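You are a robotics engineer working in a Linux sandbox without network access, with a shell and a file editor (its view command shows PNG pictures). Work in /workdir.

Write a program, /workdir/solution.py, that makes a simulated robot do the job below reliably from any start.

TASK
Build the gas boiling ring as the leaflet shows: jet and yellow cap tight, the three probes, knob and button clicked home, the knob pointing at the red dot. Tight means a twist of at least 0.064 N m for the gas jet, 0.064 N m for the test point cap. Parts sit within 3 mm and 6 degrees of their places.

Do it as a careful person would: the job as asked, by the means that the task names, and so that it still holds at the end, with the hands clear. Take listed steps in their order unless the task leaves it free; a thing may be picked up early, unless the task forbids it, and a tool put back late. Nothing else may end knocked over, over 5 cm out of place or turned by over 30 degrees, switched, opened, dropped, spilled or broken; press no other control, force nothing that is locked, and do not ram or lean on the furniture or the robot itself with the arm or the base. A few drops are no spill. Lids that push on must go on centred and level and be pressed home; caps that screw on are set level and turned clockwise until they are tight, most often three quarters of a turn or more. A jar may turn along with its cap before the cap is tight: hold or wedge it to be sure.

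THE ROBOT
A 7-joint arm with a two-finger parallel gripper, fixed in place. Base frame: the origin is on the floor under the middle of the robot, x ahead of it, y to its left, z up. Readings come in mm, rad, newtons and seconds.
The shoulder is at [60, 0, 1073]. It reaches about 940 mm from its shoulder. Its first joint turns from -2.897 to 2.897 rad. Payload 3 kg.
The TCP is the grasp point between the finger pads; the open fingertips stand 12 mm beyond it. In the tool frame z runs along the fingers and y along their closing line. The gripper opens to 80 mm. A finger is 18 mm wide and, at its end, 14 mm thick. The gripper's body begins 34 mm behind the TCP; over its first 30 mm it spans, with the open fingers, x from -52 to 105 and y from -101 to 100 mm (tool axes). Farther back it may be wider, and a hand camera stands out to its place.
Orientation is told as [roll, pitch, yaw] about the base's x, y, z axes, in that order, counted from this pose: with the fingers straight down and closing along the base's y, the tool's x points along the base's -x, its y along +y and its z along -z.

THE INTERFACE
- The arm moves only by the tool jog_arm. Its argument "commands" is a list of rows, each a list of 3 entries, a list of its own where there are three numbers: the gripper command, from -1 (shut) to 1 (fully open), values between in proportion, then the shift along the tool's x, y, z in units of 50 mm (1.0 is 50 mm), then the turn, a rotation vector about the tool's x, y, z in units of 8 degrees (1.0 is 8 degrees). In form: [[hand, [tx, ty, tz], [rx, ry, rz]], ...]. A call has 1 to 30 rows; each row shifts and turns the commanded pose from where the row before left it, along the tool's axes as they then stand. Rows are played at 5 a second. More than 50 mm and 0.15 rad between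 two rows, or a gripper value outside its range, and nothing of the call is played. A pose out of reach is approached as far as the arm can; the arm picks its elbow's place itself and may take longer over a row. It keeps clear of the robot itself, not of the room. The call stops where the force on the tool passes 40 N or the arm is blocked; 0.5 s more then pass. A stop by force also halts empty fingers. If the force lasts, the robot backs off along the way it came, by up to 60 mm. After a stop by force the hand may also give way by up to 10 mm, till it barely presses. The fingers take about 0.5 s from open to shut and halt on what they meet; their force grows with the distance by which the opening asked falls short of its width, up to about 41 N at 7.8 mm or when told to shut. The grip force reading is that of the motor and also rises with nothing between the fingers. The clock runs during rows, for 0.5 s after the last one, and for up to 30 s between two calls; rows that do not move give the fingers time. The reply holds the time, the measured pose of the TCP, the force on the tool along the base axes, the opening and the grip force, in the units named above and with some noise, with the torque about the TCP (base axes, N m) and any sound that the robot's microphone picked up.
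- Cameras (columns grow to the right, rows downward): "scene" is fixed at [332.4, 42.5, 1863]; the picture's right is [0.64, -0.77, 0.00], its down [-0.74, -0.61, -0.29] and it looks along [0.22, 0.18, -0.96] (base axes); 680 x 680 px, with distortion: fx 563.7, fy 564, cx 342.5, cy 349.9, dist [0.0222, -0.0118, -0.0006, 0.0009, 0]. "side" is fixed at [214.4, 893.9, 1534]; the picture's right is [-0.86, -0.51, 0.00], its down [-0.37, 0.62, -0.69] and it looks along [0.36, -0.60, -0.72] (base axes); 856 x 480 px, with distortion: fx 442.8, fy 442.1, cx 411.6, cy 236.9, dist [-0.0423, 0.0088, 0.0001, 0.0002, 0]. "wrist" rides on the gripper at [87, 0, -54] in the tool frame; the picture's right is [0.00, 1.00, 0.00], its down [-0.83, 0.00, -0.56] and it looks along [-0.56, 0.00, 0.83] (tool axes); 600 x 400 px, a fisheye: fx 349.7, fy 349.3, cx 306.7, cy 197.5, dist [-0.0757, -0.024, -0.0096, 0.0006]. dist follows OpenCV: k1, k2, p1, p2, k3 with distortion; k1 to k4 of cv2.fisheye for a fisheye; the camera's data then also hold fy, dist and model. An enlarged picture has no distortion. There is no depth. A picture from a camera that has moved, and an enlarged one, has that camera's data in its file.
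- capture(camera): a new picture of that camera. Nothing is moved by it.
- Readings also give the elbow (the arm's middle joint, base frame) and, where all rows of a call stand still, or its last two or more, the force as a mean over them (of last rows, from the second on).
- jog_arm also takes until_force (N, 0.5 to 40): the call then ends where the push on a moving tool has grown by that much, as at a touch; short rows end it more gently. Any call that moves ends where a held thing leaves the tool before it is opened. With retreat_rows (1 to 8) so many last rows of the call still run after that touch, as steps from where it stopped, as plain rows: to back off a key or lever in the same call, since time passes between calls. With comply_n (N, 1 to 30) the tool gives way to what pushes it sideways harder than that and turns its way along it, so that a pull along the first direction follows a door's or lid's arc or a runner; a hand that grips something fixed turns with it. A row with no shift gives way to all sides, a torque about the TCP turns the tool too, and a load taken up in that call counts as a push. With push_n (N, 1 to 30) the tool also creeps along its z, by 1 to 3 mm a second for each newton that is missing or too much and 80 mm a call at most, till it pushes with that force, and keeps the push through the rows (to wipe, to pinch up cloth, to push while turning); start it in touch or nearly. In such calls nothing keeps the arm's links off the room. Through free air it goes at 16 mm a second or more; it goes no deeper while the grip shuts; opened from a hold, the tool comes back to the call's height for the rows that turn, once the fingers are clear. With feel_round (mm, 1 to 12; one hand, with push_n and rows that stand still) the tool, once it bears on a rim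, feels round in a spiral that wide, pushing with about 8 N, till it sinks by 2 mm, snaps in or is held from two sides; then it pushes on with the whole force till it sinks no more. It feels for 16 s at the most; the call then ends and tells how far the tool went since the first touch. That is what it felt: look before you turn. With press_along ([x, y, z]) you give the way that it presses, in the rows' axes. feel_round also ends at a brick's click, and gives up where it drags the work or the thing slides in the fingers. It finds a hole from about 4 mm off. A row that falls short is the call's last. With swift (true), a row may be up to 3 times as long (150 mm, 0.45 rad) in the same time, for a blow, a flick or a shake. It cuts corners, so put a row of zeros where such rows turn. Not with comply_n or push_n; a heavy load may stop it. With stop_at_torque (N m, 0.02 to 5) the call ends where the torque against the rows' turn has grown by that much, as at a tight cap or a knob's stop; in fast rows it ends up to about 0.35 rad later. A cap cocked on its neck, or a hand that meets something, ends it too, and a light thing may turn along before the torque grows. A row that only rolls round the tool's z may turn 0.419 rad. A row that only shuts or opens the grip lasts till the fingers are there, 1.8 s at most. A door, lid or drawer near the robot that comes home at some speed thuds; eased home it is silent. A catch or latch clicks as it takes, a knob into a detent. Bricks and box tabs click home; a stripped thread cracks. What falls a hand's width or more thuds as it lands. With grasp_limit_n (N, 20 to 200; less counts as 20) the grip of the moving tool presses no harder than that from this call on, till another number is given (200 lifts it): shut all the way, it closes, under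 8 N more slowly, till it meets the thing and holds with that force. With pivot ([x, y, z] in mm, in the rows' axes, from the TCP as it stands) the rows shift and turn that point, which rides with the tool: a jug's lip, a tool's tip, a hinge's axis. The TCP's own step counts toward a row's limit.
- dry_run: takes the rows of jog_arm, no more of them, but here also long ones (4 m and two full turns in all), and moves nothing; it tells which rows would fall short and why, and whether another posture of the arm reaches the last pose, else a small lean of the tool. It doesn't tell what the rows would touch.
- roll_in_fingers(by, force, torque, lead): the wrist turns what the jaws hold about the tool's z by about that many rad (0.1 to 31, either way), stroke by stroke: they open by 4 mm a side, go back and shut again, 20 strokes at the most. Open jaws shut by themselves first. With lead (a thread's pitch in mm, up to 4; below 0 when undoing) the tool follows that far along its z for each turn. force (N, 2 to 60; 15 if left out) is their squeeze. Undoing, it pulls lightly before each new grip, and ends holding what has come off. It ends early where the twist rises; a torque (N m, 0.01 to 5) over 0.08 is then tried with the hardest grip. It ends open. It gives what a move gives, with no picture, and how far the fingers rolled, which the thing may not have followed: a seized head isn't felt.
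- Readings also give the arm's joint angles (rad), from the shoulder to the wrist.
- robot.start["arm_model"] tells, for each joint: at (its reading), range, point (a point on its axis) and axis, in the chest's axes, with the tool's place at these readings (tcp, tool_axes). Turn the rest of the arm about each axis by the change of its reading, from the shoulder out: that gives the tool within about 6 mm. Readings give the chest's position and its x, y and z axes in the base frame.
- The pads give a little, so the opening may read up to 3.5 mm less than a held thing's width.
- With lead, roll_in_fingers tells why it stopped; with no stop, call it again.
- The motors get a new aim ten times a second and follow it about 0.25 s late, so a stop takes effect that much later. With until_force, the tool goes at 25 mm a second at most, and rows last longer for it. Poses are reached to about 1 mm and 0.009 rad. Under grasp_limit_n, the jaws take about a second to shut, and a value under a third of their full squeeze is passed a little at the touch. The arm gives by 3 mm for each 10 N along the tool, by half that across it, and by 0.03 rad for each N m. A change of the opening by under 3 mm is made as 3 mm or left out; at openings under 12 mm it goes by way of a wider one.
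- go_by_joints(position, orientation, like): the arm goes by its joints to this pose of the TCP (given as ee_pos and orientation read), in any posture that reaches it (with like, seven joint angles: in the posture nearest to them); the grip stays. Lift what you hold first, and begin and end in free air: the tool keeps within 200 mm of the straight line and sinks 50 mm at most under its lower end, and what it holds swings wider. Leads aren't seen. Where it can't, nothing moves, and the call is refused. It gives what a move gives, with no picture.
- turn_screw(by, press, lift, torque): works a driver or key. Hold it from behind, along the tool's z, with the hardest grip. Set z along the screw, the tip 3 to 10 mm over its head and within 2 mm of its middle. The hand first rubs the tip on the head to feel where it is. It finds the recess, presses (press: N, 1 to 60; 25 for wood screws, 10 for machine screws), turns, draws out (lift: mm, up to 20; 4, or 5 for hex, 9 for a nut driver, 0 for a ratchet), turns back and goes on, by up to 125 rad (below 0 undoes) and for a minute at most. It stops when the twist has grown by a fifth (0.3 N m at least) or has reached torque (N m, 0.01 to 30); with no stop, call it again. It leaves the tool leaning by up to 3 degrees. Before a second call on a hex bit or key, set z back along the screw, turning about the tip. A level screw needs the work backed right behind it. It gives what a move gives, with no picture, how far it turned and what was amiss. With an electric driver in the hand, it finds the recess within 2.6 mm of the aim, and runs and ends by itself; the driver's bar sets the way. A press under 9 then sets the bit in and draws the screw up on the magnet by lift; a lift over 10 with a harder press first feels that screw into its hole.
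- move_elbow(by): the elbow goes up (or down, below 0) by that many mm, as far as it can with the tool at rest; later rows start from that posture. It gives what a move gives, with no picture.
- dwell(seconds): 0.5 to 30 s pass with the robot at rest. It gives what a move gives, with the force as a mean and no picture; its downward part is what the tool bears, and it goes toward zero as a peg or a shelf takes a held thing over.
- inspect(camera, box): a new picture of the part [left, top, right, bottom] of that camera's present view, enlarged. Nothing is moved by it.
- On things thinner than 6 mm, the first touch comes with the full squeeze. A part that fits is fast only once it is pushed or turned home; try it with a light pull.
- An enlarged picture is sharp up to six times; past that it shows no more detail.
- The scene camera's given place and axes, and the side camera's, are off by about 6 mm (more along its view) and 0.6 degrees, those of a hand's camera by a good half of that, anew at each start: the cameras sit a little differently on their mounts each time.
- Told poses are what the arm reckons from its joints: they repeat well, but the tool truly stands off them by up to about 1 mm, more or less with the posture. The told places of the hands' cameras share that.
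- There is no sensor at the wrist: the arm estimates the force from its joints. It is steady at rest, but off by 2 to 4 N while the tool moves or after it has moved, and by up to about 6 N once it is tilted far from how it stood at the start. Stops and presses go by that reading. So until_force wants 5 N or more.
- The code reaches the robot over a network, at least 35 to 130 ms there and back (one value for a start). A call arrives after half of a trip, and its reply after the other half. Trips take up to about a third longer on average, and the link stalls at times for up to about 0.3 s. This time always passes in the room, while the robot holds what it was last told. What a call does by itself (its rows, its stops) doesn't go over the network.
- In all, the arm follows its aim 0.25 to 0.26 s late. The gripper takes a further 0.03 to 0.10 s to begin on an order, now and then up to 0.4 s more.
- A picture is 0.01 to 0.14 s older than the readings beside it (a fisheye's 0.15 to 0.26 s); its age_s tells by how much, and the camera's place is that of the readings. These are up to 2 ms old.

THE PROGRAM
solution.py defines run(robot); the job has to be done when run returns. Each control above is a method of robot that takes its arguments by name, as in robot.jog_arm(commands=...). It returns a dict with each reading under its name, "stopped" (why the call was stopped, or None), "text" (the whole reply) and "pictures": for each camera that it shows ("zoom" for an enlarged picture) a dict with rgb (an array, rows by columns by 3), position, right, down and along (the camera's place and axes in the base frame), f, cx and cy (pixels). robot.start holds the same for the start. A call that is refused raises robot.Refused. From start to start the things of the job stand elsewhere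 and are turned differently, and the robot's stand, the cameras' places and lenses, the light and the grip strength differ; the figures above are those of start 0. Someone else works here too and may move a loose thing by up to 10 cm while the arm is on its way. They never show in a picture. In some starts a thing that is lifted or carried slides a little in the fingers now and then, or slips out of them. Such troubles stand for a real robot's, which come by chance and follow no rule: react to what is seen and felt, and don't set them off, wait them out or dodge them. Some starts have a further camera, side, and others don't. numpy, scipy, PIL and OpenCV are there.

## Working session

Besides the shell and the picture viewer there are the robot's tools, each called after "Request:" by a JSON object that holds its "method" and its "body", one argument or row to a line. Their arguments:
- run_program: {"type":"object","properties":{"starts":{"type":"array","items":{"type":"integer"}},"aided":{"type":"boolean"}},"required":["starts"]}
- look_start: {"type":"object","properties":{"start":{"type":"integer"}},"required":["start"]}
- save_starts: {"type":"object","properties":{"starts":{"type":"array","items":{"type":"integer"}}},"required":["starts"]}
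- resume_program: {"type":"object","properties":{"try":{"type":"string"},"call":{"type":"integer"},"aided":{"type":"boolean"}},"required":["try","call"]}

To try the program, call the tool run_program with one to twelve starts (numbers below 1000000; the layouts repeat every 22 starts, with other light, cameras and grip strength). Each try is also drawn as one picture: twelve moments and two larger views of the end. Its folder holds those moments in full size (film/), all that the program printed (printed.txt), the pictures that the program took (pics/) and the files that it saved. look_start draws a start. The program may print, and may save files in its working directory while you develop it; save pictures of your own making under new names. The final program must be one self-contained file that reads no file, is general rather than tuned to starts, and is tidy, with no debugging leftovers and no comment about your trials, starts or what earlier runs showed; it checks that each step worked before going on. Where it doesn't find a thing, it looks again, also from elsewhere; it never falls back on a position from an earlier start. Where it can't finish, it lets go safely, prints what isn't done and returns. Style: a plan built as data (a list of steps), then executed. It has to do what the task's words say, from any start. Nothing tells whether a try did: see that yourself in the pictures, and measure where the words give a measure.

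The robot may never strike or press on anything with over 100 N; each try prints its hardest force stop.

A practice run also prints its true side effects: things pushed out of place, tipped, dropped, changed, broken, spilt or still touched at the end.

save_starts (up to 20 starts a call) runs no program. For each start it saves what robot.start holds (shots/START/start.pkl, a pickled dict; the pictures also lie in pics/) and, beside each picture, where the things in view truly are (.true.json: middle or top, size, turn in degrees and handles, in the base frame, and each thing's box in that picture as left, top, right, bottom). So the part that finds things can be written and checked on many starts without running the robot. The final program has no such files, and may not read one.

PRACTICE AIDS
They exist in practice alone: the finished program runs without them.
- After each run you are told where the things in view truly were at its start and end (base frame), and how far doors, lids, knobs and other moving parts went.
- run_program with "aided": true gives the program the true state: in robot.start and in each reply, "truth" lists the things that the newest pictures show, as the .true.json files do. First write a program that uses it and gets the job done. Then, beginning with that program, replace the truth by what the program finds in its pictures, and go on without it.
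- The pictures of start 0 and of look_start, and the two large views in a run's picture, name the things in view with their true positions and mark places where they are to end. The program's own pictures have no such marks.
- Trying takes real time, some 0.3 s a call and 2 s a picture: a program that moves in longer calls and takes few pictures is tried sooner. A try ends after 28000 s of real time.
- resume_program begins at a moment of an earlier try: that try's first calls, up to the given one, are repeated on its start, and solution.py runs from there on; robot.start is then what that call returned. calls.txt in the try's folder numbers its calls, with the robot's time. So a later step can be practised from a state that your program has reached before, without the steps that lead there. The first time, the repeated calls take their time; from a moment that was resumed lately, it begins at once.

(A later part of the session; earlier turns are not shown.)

View /workdir/v/a.png

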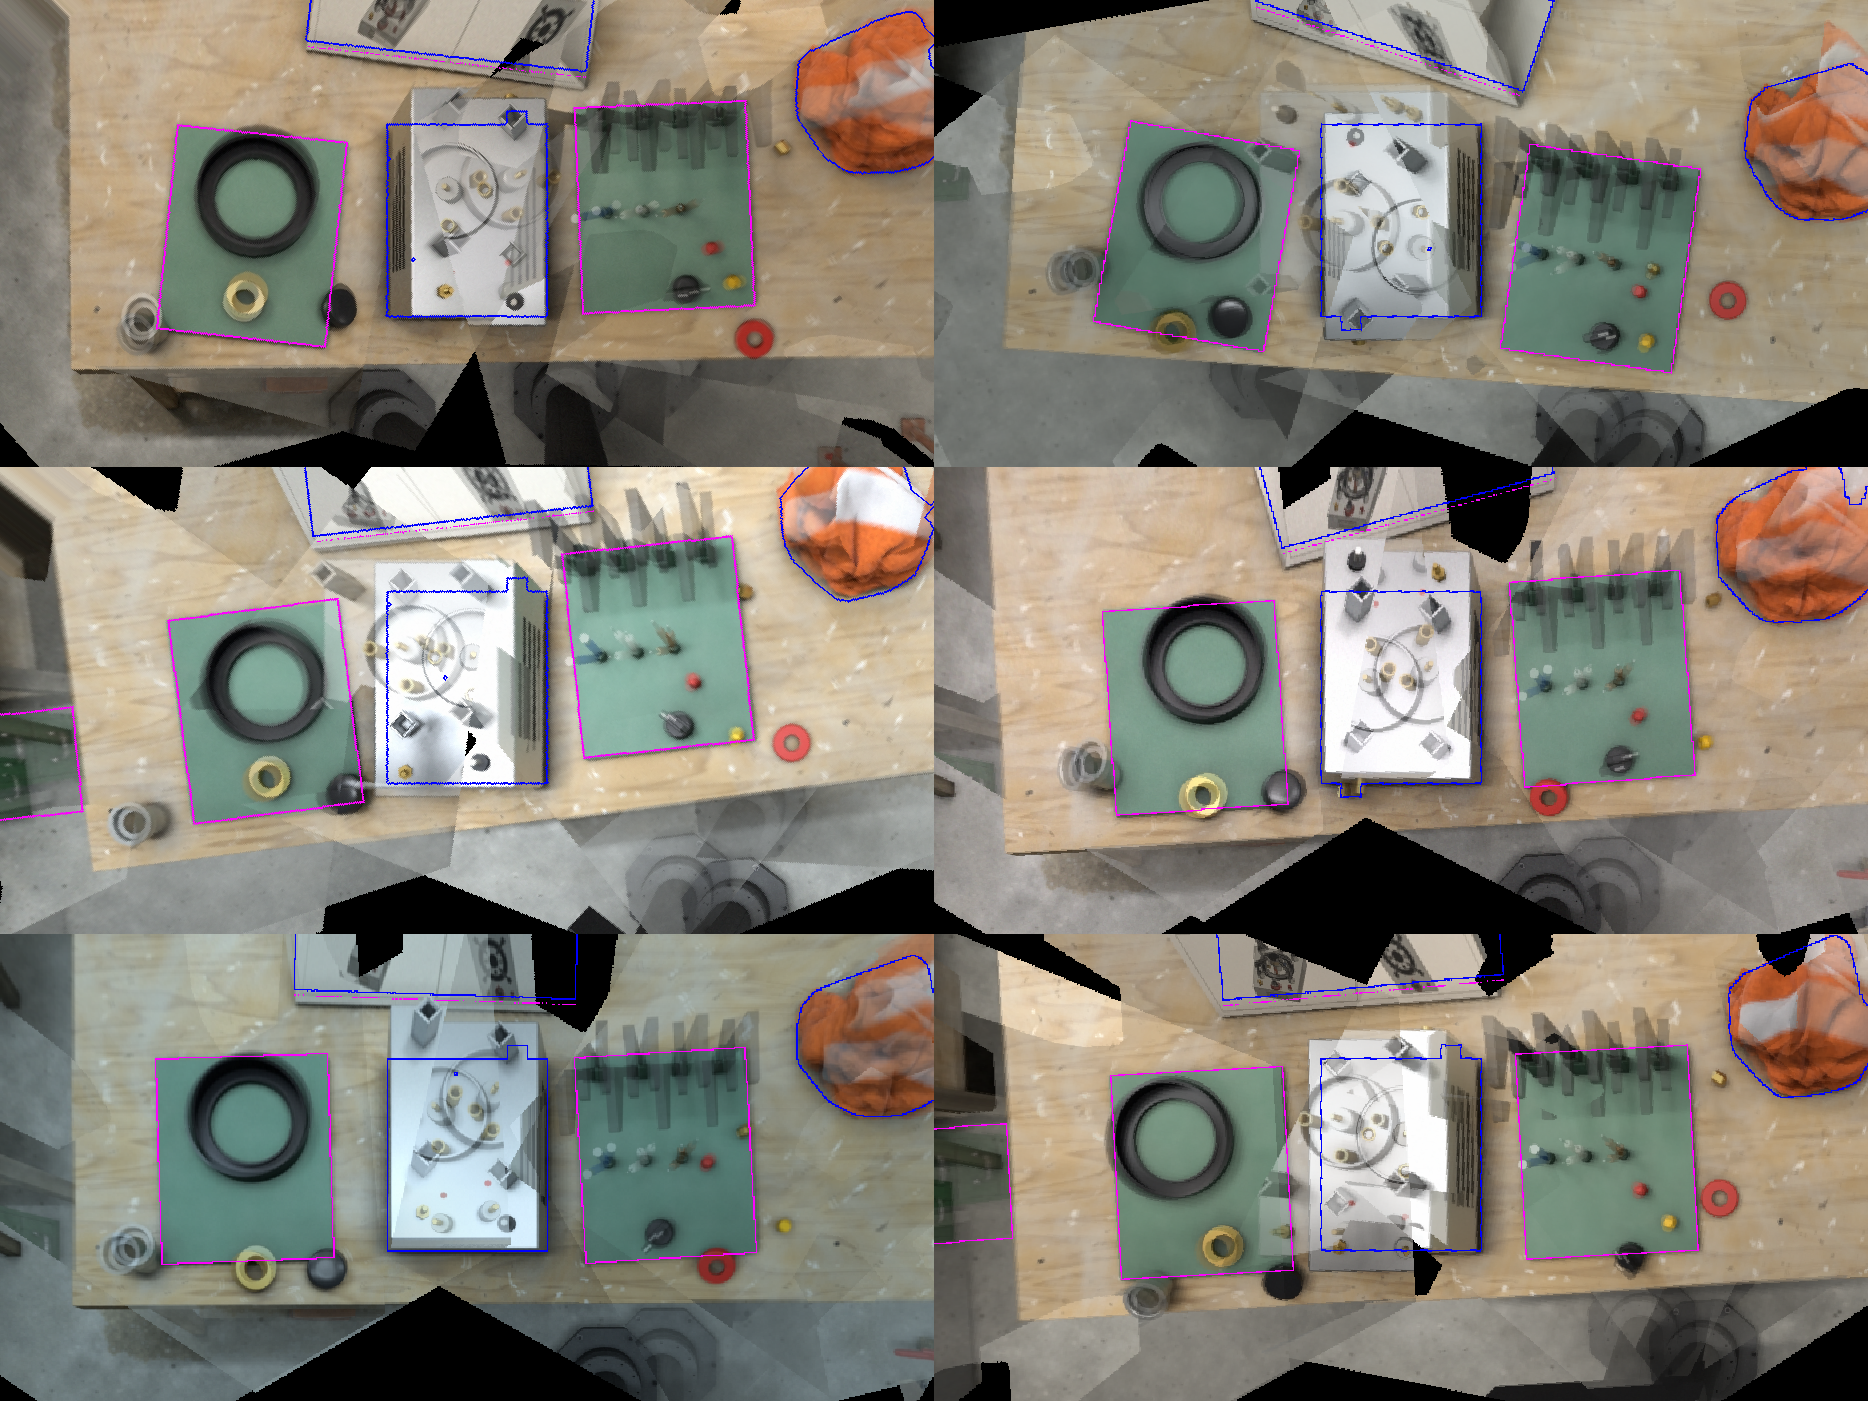

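```bash
cd /workdir && for d in runs/019_* runs/020_* runs/023_* runs/024_*; do echo "== $d $(grep -c 'STEP.*True' $d/trace.txt)"; grep -E "MOVED|left the tool" $d/trace.txt | grep -vE "MOVED.*\[ ?-?[0-4]\. +-?[0-4]\. +-?[0-4]\.\]" | cut -c1-120 | head -8; done
```

```text
== runs/019_start0 0
== runs/019_start3 16
== runs/020_start0 1
== runs/020_start1 1
== runs/020_start11 0
== runs/020_start19 0
== runs/020_start5 0
== runs/020_start8 0
== runs/023_start11 12
[471]    MOVED pan rest [-13.  -1. -44.] tilt 8 57
== runs/023_start19 0
== runs/023_start5 16
== runs/023_start8 0
== runs/024_start19 16
[226]    MOVED spill ring [-32.  57.   0.] tilt 0 0
[438]     jog_arm {} [770.0, -41.8, 853.5] F [-0.6, 0.0, 1.1] w 0.0 ['stopped in row 5: the held thing left the tool']
[438] HITCH the arm was stopped: stopped in row 5: the held thing left the tool; the commanded pose is now the measured 
== runs/024_start2 16
[230]    MOVED spill ring [-5.  3.  0.] tilt 0 0
[324]    MOVED spill ring [ 0. 10.  6.] tilt 0 4
[493]    MOVED spark button [ 77. -59.   0.] tilt 0 0
== runs/024_start4 16
== runs/024_start8 16
[392]     jog_arm {} [-4.8, 763.3, 818.8] F [-1.3, 0.2, -1.1] w 0.0 ['stopped in row 4: the held thing left the tool']
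[392] HITCH the arm was stopped: stopped in row 4: the held thing left the tool; the commanded pose is now the measured 
[441]     jog_arm {} [134.3, 673.6, 812.2] F [-0.7, 0.3, 1.7] w 0.0 ['stopped in row 4: the held thing left the tool']
[441] HITCH the arm was stopped: stopped in row 4: the held thing left the tool; the commanded pose is now the measured 
[602]     jog_arm {} [691.4, 431.1, 853.3] F [-0.7, -0.3, -0.4] w 0.0 ['stopped in row 5: the held thing left the tool']
[602] HITCH the arm was stopped: stopped in row 5: the held thing left the tool; the commanded pose is now the measured 
[671]     jog_arm {} [368.0, 373.0, 870.5] F [0.2, -0.7, -0.7] w 0.0 ['heard: thud', 'stopped in row 12: the held thing 
[671] HITCH the arm was stopped: stopped in row 12: the held thing left the tool; the commanded pose is now the measured
```

```bash
cd /workdir && sed -n '/^\[21[5-9]\]/,/^\[232\]/p' runs/024_start2/trace.txt | cut -c1-170 | head -24; echo ...; sed -n '/^\[31[2-9]\]/,/^\[33[0-9]\]/p' runs/024_start2/trace.txt | cut -c1-170 | head -30; sed -n '316,326p' runs/024_start2/calls.txt | cut -c1-150; grep -E "^\[(38[5-9]|39[0-9])\]" runs/024_start8/trace.txt | cut -c1-160
```

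```text
[218]      base 0.46 [-0.1  0.1 -0.1]
[218]   seat pilot burner [ 0.1  0.1 -0.4] [-0.2 -0.6 -0.4] 0.47
[218] STEP pilot burner True clock 572 real 1455
[221]   refine spill ring True 0.56 at [805.4 -90.3 757.1] tilt 0 err [-0.6 -0.3  0.1] truetilt 0
[221]   plan cost 1.3 at [  0.  -84.3  22.5] hold lean 0 tool x [-0.6  0.8 -0. ] z [ 0. -0. -1.]
[224]   refine spill ring True 0.51 at [805.4 -90.  757.3] tilt 0 err [-0.6 -0.   0.3] truetilt 0
[224]   plan cost 1.3 at [  0.  -84.3  22.5] hold lean 0 tool x [-0.6  0.8 -0. ] z [ 0. -0. -1.]
[229]   lower 0.6 [-0.4 -0.2] F [3.1, 1.3, 0.3]
[230]    MOVED spill ring [-5.  3.  0.] tilt 0 0
[230]   grasp 3.6/4.2 [-0.  84.8 23.2]
[233]   gauge [ 6.4 -1.6  2.3] [ 2.  -0.1 -4.4] 0.12 0.42 n46 at [ 569.2 -314.   876. ] tilt 2 err [-0.8  0.   0. ] truetilt 2
[233]      base 0.35 [-0.2  0.2 -0.5]
[239]   lower -0.4 [0.4 0.4] F [1.9, -0.3, -1.2]
[240]   gauge [-0.1 -0.   0.1] [ 0.1 -0.1  0. ] 0.35 0.35 n46 at [ 574.3 -308.5  831. ] tilt 0 err [-0.7 -0.5  0. ] truetilt 0
[240]      base 0.40 [ 0.3  0.1 -0.5]
[244]     jog_arm {'until_force': 7.0} [615.7, -382.6, 833.3] F [1.9, 1.3, 0.8] w 3.6 ['stopped in row 4: touch']
[244]   lower 2.6 [ 0.  -0.5] F [1.9, 1.3, 0.8]
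[244]   offer 0.6
[247]      base 0.40 [-0.1 -0.7 -0.8]
[247]   seat spill ring [-0.7  0.1 -0.1] [-0.  -0.2  1.7] 0.48
[247] STEP spill ring True clock 618 real 1517
[249]   refine burner body True 0.55 at [779.6 156.8 767.3] tilt 14 err [-0.4 -0.2  1.3] truetilt 14
[249]   plan cost 0.7 at [ 0. -0. 42.] hold lean 0 tool x [-0.1 -1.   0.2] z [-0.  -0.2 -1. ]
[252]   refine burner body True 0.57 at [778.7 157.3 767.4] tilt 14 err [-1.3  0.3  1.4] truetilt 14
...
[312]   grasp 57.0/58 [-8.3  0.2 17.8]
[315]   gauge [ 0.2 -0.2 -0.3] [ 0. -0. -0.] 0.42 0.45 n10 at [ 574.6 -310.3  899. ] tilt 0 err [-0.4 -0.3  1. ] truetilt 1
[315]      base 0.50 [ 0.2  0.3 -0. ]
[319]   lower 0.6 [-0.1 -0.4] F [1.7, 1.8, -1.6]
[320]   gauge [ 0.2 -0.  -0.1] [-0.1 -0.   0.2] 0.49 0.49 n10 at [ 574.  -309.3  880.4] tilt 0 err [-1.  -0.3  1.4] truetilt 1
[320]      base 0.53 [-0.3 -0.2  0. ]
[324]    MOVED spill ring [ 0. 10.  6.] tilt 0 4
[324]   lower 2.6 [0.7 0.3] F [1.1, 3.2, 3.2]
[324]   offer 0.6
[327]      base 0.42 [-0.2 -0.4 -0.2]
[327]   seat burner cap [-0.8  0.2 -0.6] [0.5 0.6 0.3] 0.58
[327] STEP burner cap True clock 736 real 1686
[327]   plan cost 0.4 at [ 0.  0. 73.] hold lean 0 tool x [-0.7  0.7 -0. ] z [ 0.1 -0.  -1. ]
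[327]   plan cost 0.4 at [ 0.  0. 73.] hold lean 0 tool x [-0.7  0.7 -0. ] z [ 0.1 -0.  -1. ]
[327]   plan cost 0.4 at [-0. -0. 73.] hold lean 0 tool x [-0.7  0.7 -0. ] z [ 0. -0. -1.]
[327]   plan cost 0.4 at [-0. -0. 73.] hold lean 0 tool x [-0.7  0.7  0. ] z [ 0.  0. -1.]
[327]   plan cost 0.4 at [ 0.  0. 73.] hold lean 0 tool x [-0.7  0.7 -0. ] z [ 0.1 -0.  -1. ]
[327]   plan cost 0.4 at [ 0.  0. 73.] hold lean 0 tool x [-0.7  0.7 -0. ] z [ 0.1 -0.  -1. ]
[327]   plan cost 0.4 at [-0. -0. 73.] hold lean 0 tool x [-0.7  0.7 -0. ] z [ 0. -0. -1.]
[327]   plan cost 0.4 at [-0. -0. 73.] hold lean 0 tool x [-0.7  0.7  0. ] z [ 0.  0. -1.]
[327]   plan cost 0.4 at [ 0.  0. 73.] hold lean 0 tool x [-0.7  0.7 -0. ] z [ 0.1 -0.  -1. ]
[327]   plan cost 0.4 at [ 0.  0. 73.] hold lean 0 tool x [-0.7  0.7 -0. ] z [ 0.1 -0.  -1. ]
[327]   plan cost 0.4 at [-0. -0. 73.] hold lean 0 tool x [-0.7  0.7 -0. ] z [ 0. -0. -1.]
[327]   plan cost 0.4 at [-0. -0. 73.] hold lean 0 tool x [-0.7  0.7  0. ] z [ 0.  0. -1.]
[327]   plan cost 2.1 at [ 0.  0. 73.] hold lean 0 tool x [ 0.7 -0.7  0. ] z [ 0.1 -0.  -1. ]
[327]   plan cost 1.7 at [ 0.  0. 73.] hold lean 0 tool x [ 0.7 -0.7  0. ] z [ 0.1 -0.  -1. ]
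[327]   plan cost 1.1 at [-0. -0. 73.] hold lean 0 tool x [ 0.7 -0.7  0. ] z [ 0. -0. -1.]
[327]   plan cost 2.3 at [-0. -0. 73.] hold lean 0 tool x [ 0.7 -0.7 -0. ] z [ 0.  0. -1.]
[330]   refine pan rest True 0.57 at [ 369.4 -643.1  787.1] tilt 3 err [ 0.4 -0.1  0.1] truetilt 2
316 722.3 s jog_arm
317 723.7 s jog_arm
318 725.1 s jog_arm
319 726.6 s jog_arm
320 726.7 s inspect
321 728.5 s jog_arm
322 729.6 s jog_arm
323 731.4 s jog_arm
324 732.8 s jog_arm
325 734.5 s jog_arm
326 736.1 s jog_arm
[389]   lower -0.1 [ 0.1 -0.6] F [0.6, 2.4, 1.1]
[390]   grasp 57.2/58 [11.   0.2 41. ]
[392]     jog_arm {} [-4.8, 763.3, 818.8] F [-1.3, 0.2, -1.1] w 0.0 ['stopped in row 4: the held thing left the tool']
[392] HITCH the arm was stopped: stopped in row 4: the held thing left the tool; the commanded pose is now the measured one
[394]   RECOVERED False
[396]   refine burner body False 1.00 at [ -4.7 763.4 769.5] tilt 0 err [ 57.3 -26.6   7.5] truetilt 0
[398] find_parts 6s wanted 1 found 1
[398]       burner body 0.44 at [-63.1 790.4 761.4] tilt 1 err [-1.1  0.4 -0.6] truetilt 0
```

```bash
cd /workdir && grep -n "roll_in" runs/024_start19/calls.txt; grep -E "roll_in" runs/024_start*/trace.txt | cut -c1-330; cat > solution.py <<'EOF'
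import numpy as np
def run(robot):
    def yaw(r):
        return [(t['name'], t.get('turn'), t['centre'][2]) for t in r.get('truth', []) if t['name'] in ('gas jet',)]
    print(robot.start['text'][:500]); print(yaw(robot.start), [t for t in robot.start['truth'] if t['name']=='gas jet'])
    z=[0,0,0]
    r=robot.jog_arm(commands=[[-1,z,z]]*6, grasp_limit_n=200); print(r['torque'], r['grip_width'], r['finger_force'], yaw(r))
    for i in range(26):
        d = 1 if i<8 else 3 if i<16 else 8
        r=robot.jog_arm(commands=[[-1,z,[0,0,d/8]]]+[[-1,z,z]]*4)
        print(i, round(np.degrees(r['orientation'][2]),1), r['torque'][2], yaw(r), r['stopped'], [l for l in r['text'].splitlines() if l.startswith('heard')])
EOF
```

```text
98:98 311.2 s roll_in_fingers
135:135 446.2 s roll_in_fingers
runs/024_start19/trace.txt:[98]     roll_in_fingers {} [625.8, 228.6, 836.4] F [-1.2, 0.0, -1.8] w 25.4 ['stopped: the twist at the wrist rose to the torque asked for']
runs/024_start19/trace.txt:[135]     roll_in_fingers {} [758.3, 141.1, 833.6] F [-1.3, -0.2, -0.8] w 27.0 ['stopped: the twist at the wrist rose to the torque asked for']
runs/024_start2/trace.txt:[92]     roll_in_fingers {} [575.1, -308.8, 838.7] F [1.9, 0.7, -0.8] w 24.3 ['stopped: the twist at the wrist rose to the torque asked for']
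runs/024_start2/trace.txt:[128]     roll_in_fingers {} [535.2, -155.1, 831.5] F [2.9, 2.3, 0.1] w 27.0 ['stopped: the twist at the wrist rose to the torque asked for']
runs/024_start4/trace.txt:[63]     roll_in_fingers {} [595.8, 147.7, 838.1] F [0.2, -1.3, -0.3] w 24.4 ['stopped: the twist at the wrist rose to the torque asked for']
runs/024_start4/trace.txt:[99]     roll_in_fingers {} [737.9, 76.5, 830.5] F [-0.8, -1.6, -1.5] w 27.8 ['stopped: the twist at the wrist rose to the torque asked for']
runs/024_start8/trace.txt:[215]     roll_in_fingers {} [376.8, 569.6, 838.4] F [-0.8, 1.0, -0.5] w 26.5 ['stopped: the twist at the wrist rose to the torque asked for']
runs/024_start8/trace.txt:[250]     roll_in_fingers {} [218.8, 548.7, 831.3] F [-1.2, 0.3, -1.5] w 26.8 ['stopped: the twist at the wrist rose to the torque asked for']
```

Request:
{"method": "resume_program", "body": {
  "try": "024_start19",
  "call": 98,
  "aided": true
}}

```text
start 19: the program ran to its end; ended at 356 s after 27 calls; force stops 0; side effects: ring jet is still touched; picture: runs/025_start19/film.png
truly, at the start (base frame, mm): gas boiling ring middle [641.0, 227.0, 788.0], turned 87.0 degrees; spill ring middle [696.0, 518.0, 757.0], turned -97.0 degrees; burner body middle [543.0, 678.0, 767.0], turned -5.0 degrees; flame ring middle [499.0, 529.0, 757.0], turned 123.0 degrees; burner cap middle [502.0, 413.0, 756.0], turned -27.0 degrees; pan rest middle [738.0, 18.0, 787.0], turned 1.0 degrees; pan rest middle [739.0, -42.0, 787.0], turned 1.0 degrees; pan rest middle [741.0, -102.0, 787.0], turned 1.0 degrees; pan rest middle [742.0, -162.0, 787.0], turned 1.0 degrees; knob bezel middle [473.0, 15.0, 749.0], turned -134.0 degrees; gas jet middle [756.0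, -248.0, 747.0], turned 17.0 degrees; igniter middle [641.0, -44.0, 774.0], turned -89.0 degrees; thermocouple middle [642.0, -99.0, 776.0], turned -89.0 degrees; pilot burner middle [640.0, 10.0, 773.0], turned -89.0 degrees; gas knob middle [524.0, -94.0, 762.0], turned -168.0 degrees; spark button middle [588.0, -126.0, 756.0], turned -89.0 degrees
truly, at the end (base frame, mm): gas boiling ring middle [641.0, 227.0, 788.0], turned 87.0 degrees; spill ring middle [696.0, 518.0, 757.0], turned -97.0 degrees; burner body middle [543.0, 678.0, 767.0], turned -5.0 degrees; flame ring middle [499.0, 529.0, 757.0], turned 123.0 degrees; burner cap middle [502.0, 413.0, 756.0], turned -27.0 degrees; pan rest middle [738.0, 18.0, 787.0], turned 1.0 degrees; pan rest middle [739.0, -42.0, 787.0], turned 1.0 degrees; pan rest middle [741.0, -102.0, 787.0], turned 1.0 degrees; pan rest middle [742.0, -162.0, 787.0], turned 1.0 degrees; knob bezel middle [473.0, 15.0, 749.0], turned -134.0 degrees; gas jet middle [626.0, 228.0, 832.0], turned 178.0 degrees; igniter middle [641.0, -44.0, 774.0], turned -89.0 degrees; thermocouple middle [642.0, -99.0, 776.0], turned -89.0 degrees; pilot burner middle [640.0, 10.0, 773.0], turned -89.0 degrees; gas knob middle [524.0, -94.0, 762.0], turned -168.0 degrees; spark button middle [588.0, -126.0, 756.0], turned -89.0 degrees
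clock: 311.2
ee_pos: [625.8, 228.4, 836.5]
orientation: [-0.005, -0.01, 0.129]
force: [-1.2, 0.0, -1.8]
mean force: [-1.22, -0.05, -1.73]
torque: [0.0, -0.28, -0.15]
grip_width: 25.4
finger_force: 0.1
joint angles: [0.347, 0.522, 0.037, 1.997, -0.044, 0.616, 0.288]
elbow: [274.0, 81.0, 1306.2]
chest position: [0.2, -0.0, 1072.9]
chest axes: [[1.0, 0.0, 0.0], [0.0, 1.0, 0.0], [0.0, 0.0, 1.0]]
fingers rolled: 18.082
strokes: 8
stopped: the twist at the wrist rose to the torque asked for
[('gas jet', None, 832.0)] [{'name': 'gas jet', 'centre': [626.0, 228.0, 832.0], 'size': [17.0, 15.0, 20.0], 'yaw': -173.0, 'tilt': 0, 'foot_top_z': [822.0, 842.0]}]
[0.0, -0.28, -0.16] 14.3 30.9 [('gas jet', None, 832.0)]
0 6.5 0.0 [('gas jet', None, 832.0)] None []
1 5.3 -0.01 [('gas jet', None, 832.0)] None []
2 4.5 -0.17 [('gas jet', None, 832.0)] None []
3 3.3 -0.12 [('gas jet', None, 832.0)] None []
4 2.5 -0.07 [('gas jet', None, 832.0)] None []
5 1.4 -0.16 [('gas jet', None, 832.0)] None []
6 0.4 -0.12 [('gas jet', None, 832.0)] None []
7 -0.6 -0.12 [('gas jet', None, 832.0)] None []
8 -3.3 0.12 [('gas jet', None, 832.0)] None []
9 -6.0 0.26 [('gas jet', None, 832.0)] None []
10 -9.3 0.16 [('gas jet', None, 832.0)] None []
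11 -12.3 0.2 [('gas jet', None, 832.0)] None []
12 -15.1 0.13 [('gas jet', None, 832.0)] None []
13 -18.3 0.02 [('gas jet', None, 832.0)] None []
14 -21.5 0.02 [('gas jet', None, 832.0)] None []
15 -24.5 0.05 [('gas jet', None, 832.0)] None []
16 -32.5 -0.18 [('gas jet', None, 832.0)] None []
17 -40.7 -0.08 [('gas jet', None, 832.0)] None []
18 -48.7 -0.16 [('gas jet', None, 832.0)] None []
19 -56.9 -0.27 [('gas jet', None, 832.0)] None []
20 -64.2 0.28 [('gas jet', None, 832.0)] None []
21 -72.3 0.1 [('gas jet', None, 832.0)] None []
22 -80.6 0.08 [('gas jet', None, 832.0)] None []
23 -88.5 -0.02 [('gas jet', None, 832.0)] None []
24 -96.5 -0.11 [('gas jet', None, 832.0)] None []
25 -104.9 -0.33 [('gas jet', None, 832.0)] None []
```

```bash
cd /workdir && cat > solution.py <<'EOF'
import numpy as np
def run(robot):
    def yaw(r):
        return [(t['name'][-3:], t['yaw'], t['centre'][2]) for t in r.get('truth', []) if t['name'] in ('gas jet','test point cap')]
    for tq in (0.03,0.05,0.064,0.079,0.09,0.09,0.12,0.16,0.2,0.3):
        r=robot.roll_in_fingers(by=25 if tq<0.06 else 3, force=20, torque=tq, lead=1.25)
        c=robot.capture(camera='wrist')
        print(tq, [l[:60] for l in r['text'].splitlines() if l.startswith(('fingers','strokes','stopped','heard'))], yaw(c))
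EOF
```

```text
(no output)
```

Request:
{"method": "resume_program", "body": {
  "try": "024_start19",
  "call": 97,
  "aided": true
}}

```text
start 19: the program ran to its end; ended at 462 s after 20 calls; force stops 0; side effects: none; picture: runs/026_start19/film.png
truly, at the start (base frame, mm): gas boiling ring middle [641.0, 227.0, 788.0], turned 87.0 degrees; spill ring middle [696.0, 518.0, 757.0], turned -97.0 degrees; burner body middle [543.0, 678.0, 767.0], turned -5.0 degrees; flame ring middle [499.0, 529.0, 757.0], turned 123.0 degrees; burner cap middle [502.0, 413.0, 756.0], turned -27.0 degrees; pan rest middle [738.0, 18.0, 787.0], turned 1.0 degrees; pan rest middle [739.0, -42.0, 787.0], turned 1.0 degrees; pan rest middle [741.0, -102.0, 787.0], turned 1.0 degrees; pan rest middle [742.0, -162.0, 787.0], turned 1.0 degrees; knob bezel middle [473.0, 15.0, 749.0], turned -134.0 degrees; gas jet middle [756.0, -248.0, 747.0], turned 17.0 degrees; igniter middle [641.0, -44.0, 774.0], turned -89.0 degrees; thermocouple middle [642.0, -99.0, 776.0], turned -89.0 degrees; pilot burner middle [640.0, 10.0, 773.0], turned -89.0 degrees; gas knob middle [524.0, -94.0, 762.0], turned -168.0 degrees; spark button middle [588.0, -126.0, 756.0], turned -89.0 degrees
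truly, at the end (base frame, mm): gas boiling ring middle [641.0, 227.0, 788.0], turned 87.0 degrees; spill ring middle [696.0, 518.0, 757.0], turned -97.0 degrees; burner body middle [543.0, 678.0, 767.0], turned -5.0 degrees; flame ring middle [499.0, 529.0, 757.0], turned 123.0 degrees; burner cap middle [502.0, 413.0, 756.0], turned -27.0 degrees; pan rest middle [738.0, 18.0, 787.0], turned 1.0 degrees; pan rest middle [739.0, -42.0, 787.0], turned 1.0 degrees; pan rest middle [741.0, -102.0, 787.0], turned 1.0 degrees; pan rest middle [742.0, -162.0, 787.0], turned 1.0 degrees; knob bezel middle [473.0, 15.0, 749.0], turned -134.0 degrees; gas jet middle [626.0, 228.0, 832.0], turned 178.0 degrees; igniter middle [641.0, -44.0, 774.0], turned -89.0 degrees; thermocouple middle [642.0, -99.0, 776.0], turned -89.0 degrees; pilot burner middle [640.0, 10.0, 773.0], turned -89.0 degrees; gas knob middle [524.0, -94.0, 762.0], turned -168.0 degrees; spark button middle [588.0, -126.0, 756.0], turned -89.0 degrees
0.03 ['fingers rolled: 3.508', 'strokes: 7', 'stopped: the twist at the wrist rose to the torque asked for'] [('jet', -49.0, 835.0)]
0.05 ['fingers rolled: 14.416', 'strokes: 7', 'stopped: the twist at the wrist rose to the torque asked for'] [('jet', -167.0, 832.0)]
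0.064 ['fingers rolled: 0.035', 'strokes: 2', 'stopped: the twist at the wrist rose to the torque asked for'] [('jet', -170.0, 832.0)]
0.079 ['fingers rolled: 0.035', 'strokes: 2', 'stopped: the twist at the wrist rose to the torque asked for'] [('jet', -173.0, 832.0)]
0.09 ['fingers rolled: 0.035', 'strokes: 2', 'stopped: the twist at the wrist rose to the torque asked for'] [('jet', -176.0, 832.0)]
0.09 ['fingers rolled: 0.035', 'strokes: 2', 'stopped: the twist at the wrist rose to the torque asked for'] [('jet', -177.0, 832.0)]
0.12 ['fingers rolled: 0.017', 'strokes: 2', 'stopped: the twist at the wrist rose to the torque asked for'] [('jet', 178.0, 832.0)]
0.16 ['fingers rolled: 0.017', 'strokes: 2', 'stopped: the twist at the wrist rose to the torque asked for'] [('jet', 178.0, 832.0)]
0.2 ['fingers rolled: 1.99', 'strokes: 5', 'stopped: the twist at the wrist rose to the torque asked for'] [('jet', 178.0, 832.0)]
0.3 ['fingers rolled: 3.002', 'strokes: 3'] [('jet', 178.0, 832.0)]
```

```bash
cd /workdir && cat > solution.py <<'EOF'
import numpy as np
def run(robot):
    for tq in (0.15,0.15,0.15,0.2,0.3,0.5):
        r=robot.roll_in_fingers(by=25 if tq<0.16 else 3, force=20, torque=tq, lead=1.25)
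        c=robot.capture(camera='wrist')
        print(tq, r['ee_pos'], [l[:60] for l in r['text'].splitlines() if l.startswith(('fingers','strokes','stopped','heard'))], [(t['name'], t['yaw']) for t in c['truth'] if 'test' in t['name'] or 'boil' in t['name']])
EOF
```

```text
(no output)
```

Request:
{"method": "resume_program", "body": {
  "try": "024_start19",
  "call": 134,
  "aided": true
}}

```text
start 19: the program ran to its end; ended at 536 s after 12 calls; force stops 0; side effects: none; picture: runs/027_start19/film.png
truly, at the start (base frame, mm): gas boiling ring middle [641.0, 227.0, 788.0], turned 87.0 degrees; spill ring middle [696.0, 518.0, 757.0], turned -97.0 degrees; burner body middle [543.0, 678.0, 767.0], turned -5.0 degrees; flame ring middle [499.0, 529.0, 757.0], turned 123.0 degrees; burner cap middle [502.0, 413.0, 756.0], turned -27.0 degrees; pan rest middle [738.0, 18.0, 787.0], turned 1.0 degrees; pan rest middle [739.0, -42.0, 787.0], turned 1.0 degrees; pan rest middle [741.0, -102.0, 787.0], turned 1.0 degrees; pan rest middle [742.0, -162.0, 787.0], turned 1.0 degrees; knob bezel middle [473.0, 15.0, 749.0], turned -134.0 degrees; gas jet middle [756.0, -248.0, 747.0], turned 17.0 degrees; igniter middle [641.0, -44.0, 774.0], turned -89.0 degrees; thermocouple middle [642.0, -99.0, 776.0], turned -89.0 degrees; pilot burner middle [640.0, 10.0, 773.0], turned -89.0 degrees; gas knob middle [524.0, -94.0, 762.0], turned -168.0 degrees; spark button middle [588.0, -126.0, 756.0], turned -89.0 degrees
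truly, at the end (base frame, mm): gas boiling ring middle [641.0, 227.0, 788.0], turned 87.0 degrees; spill ring middle [696.0, 518.0, 757.0], turned -97.0 degrees; burner body middle [543.0, 678.0, 767.0], turned -5.0 degrees; flame ring middle [499.0, 529.0, 757.0], turned 123.0 degrees; burner cap middle [502.0, 413.0, 756.0], turned -27.0 degrees; pan rest middle [738.0, 18.0, 787.0], turned 1.0 degrees; pan rest middle [739.0, -42.0, 787.0], turned 1.0 degrees; pan rest middle [741.0, -102.0, 787.0], turned 1.0 degrees; pan rest middle [742.0, -162.0, 787.0], turned 1.0 degrees; knob bezel middle [473.0, 15.0, 749.0], turned -134.0 degrees; gas jet middle [626.0, 228.0, 832.0], turned -173.0 degrees; igniter middle [641.0, -44.0, 774.0], turned -89.0 degrees; thermocouple middle [642.0, -99.0, 776.0], turned -89.0 degrees; pilot burner middle [640.0, 10.0, 773.0], turned -89.0 degrees; gas knob middle [524.0, -94.0, 762.0], turned -168.0 degrees; spark button middle [588.0, -126.0, 756.0], turned -89.0 degrees
0.15 [757.9, 140.9, 831.6] ['fingers rolled: 18.535', 'strokes: 8', 'stopped: the twist at the wrist rose to the torque asked for'] [('gas boiling ring', 87.0)]
0.15 [758.1, 140.7, 831.4] ['fingers rolled: 0.035', 'strokes: 2', 'stopped: the twist at the wrist rose to the torque asked for'] [('gas boiling ring', 87.0)]
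0.15 [758.1, 141.2, 831.5] ['fingers rolled: 0.035', 'strokes: 2', 'stopped: the twist at the wrist rose to the torque asked for'] [('gas boiling ring', 87.0)]
0.2 [757.9, 141.3, 831.3] ['fingers rolled: 1.798', 'strokes: 3', 'stopped: the twist at the wrist rose to the torque asked for'] [('gas boiling ring', 87.0)]
0.3 [757.7, 141.8, 830.6] ['fingers rolled: 3.002', 'strokes: 2'] [('gas boiling ring', 87.0)]
0.5 [758.2, 140.6, 831.8] ['fingers rolled: 2.286', 'strokes: 4', 'stopped: it turns too hard, or the strokes slip, at about 0.'] [('gas boiling ring', 87.0)]
```

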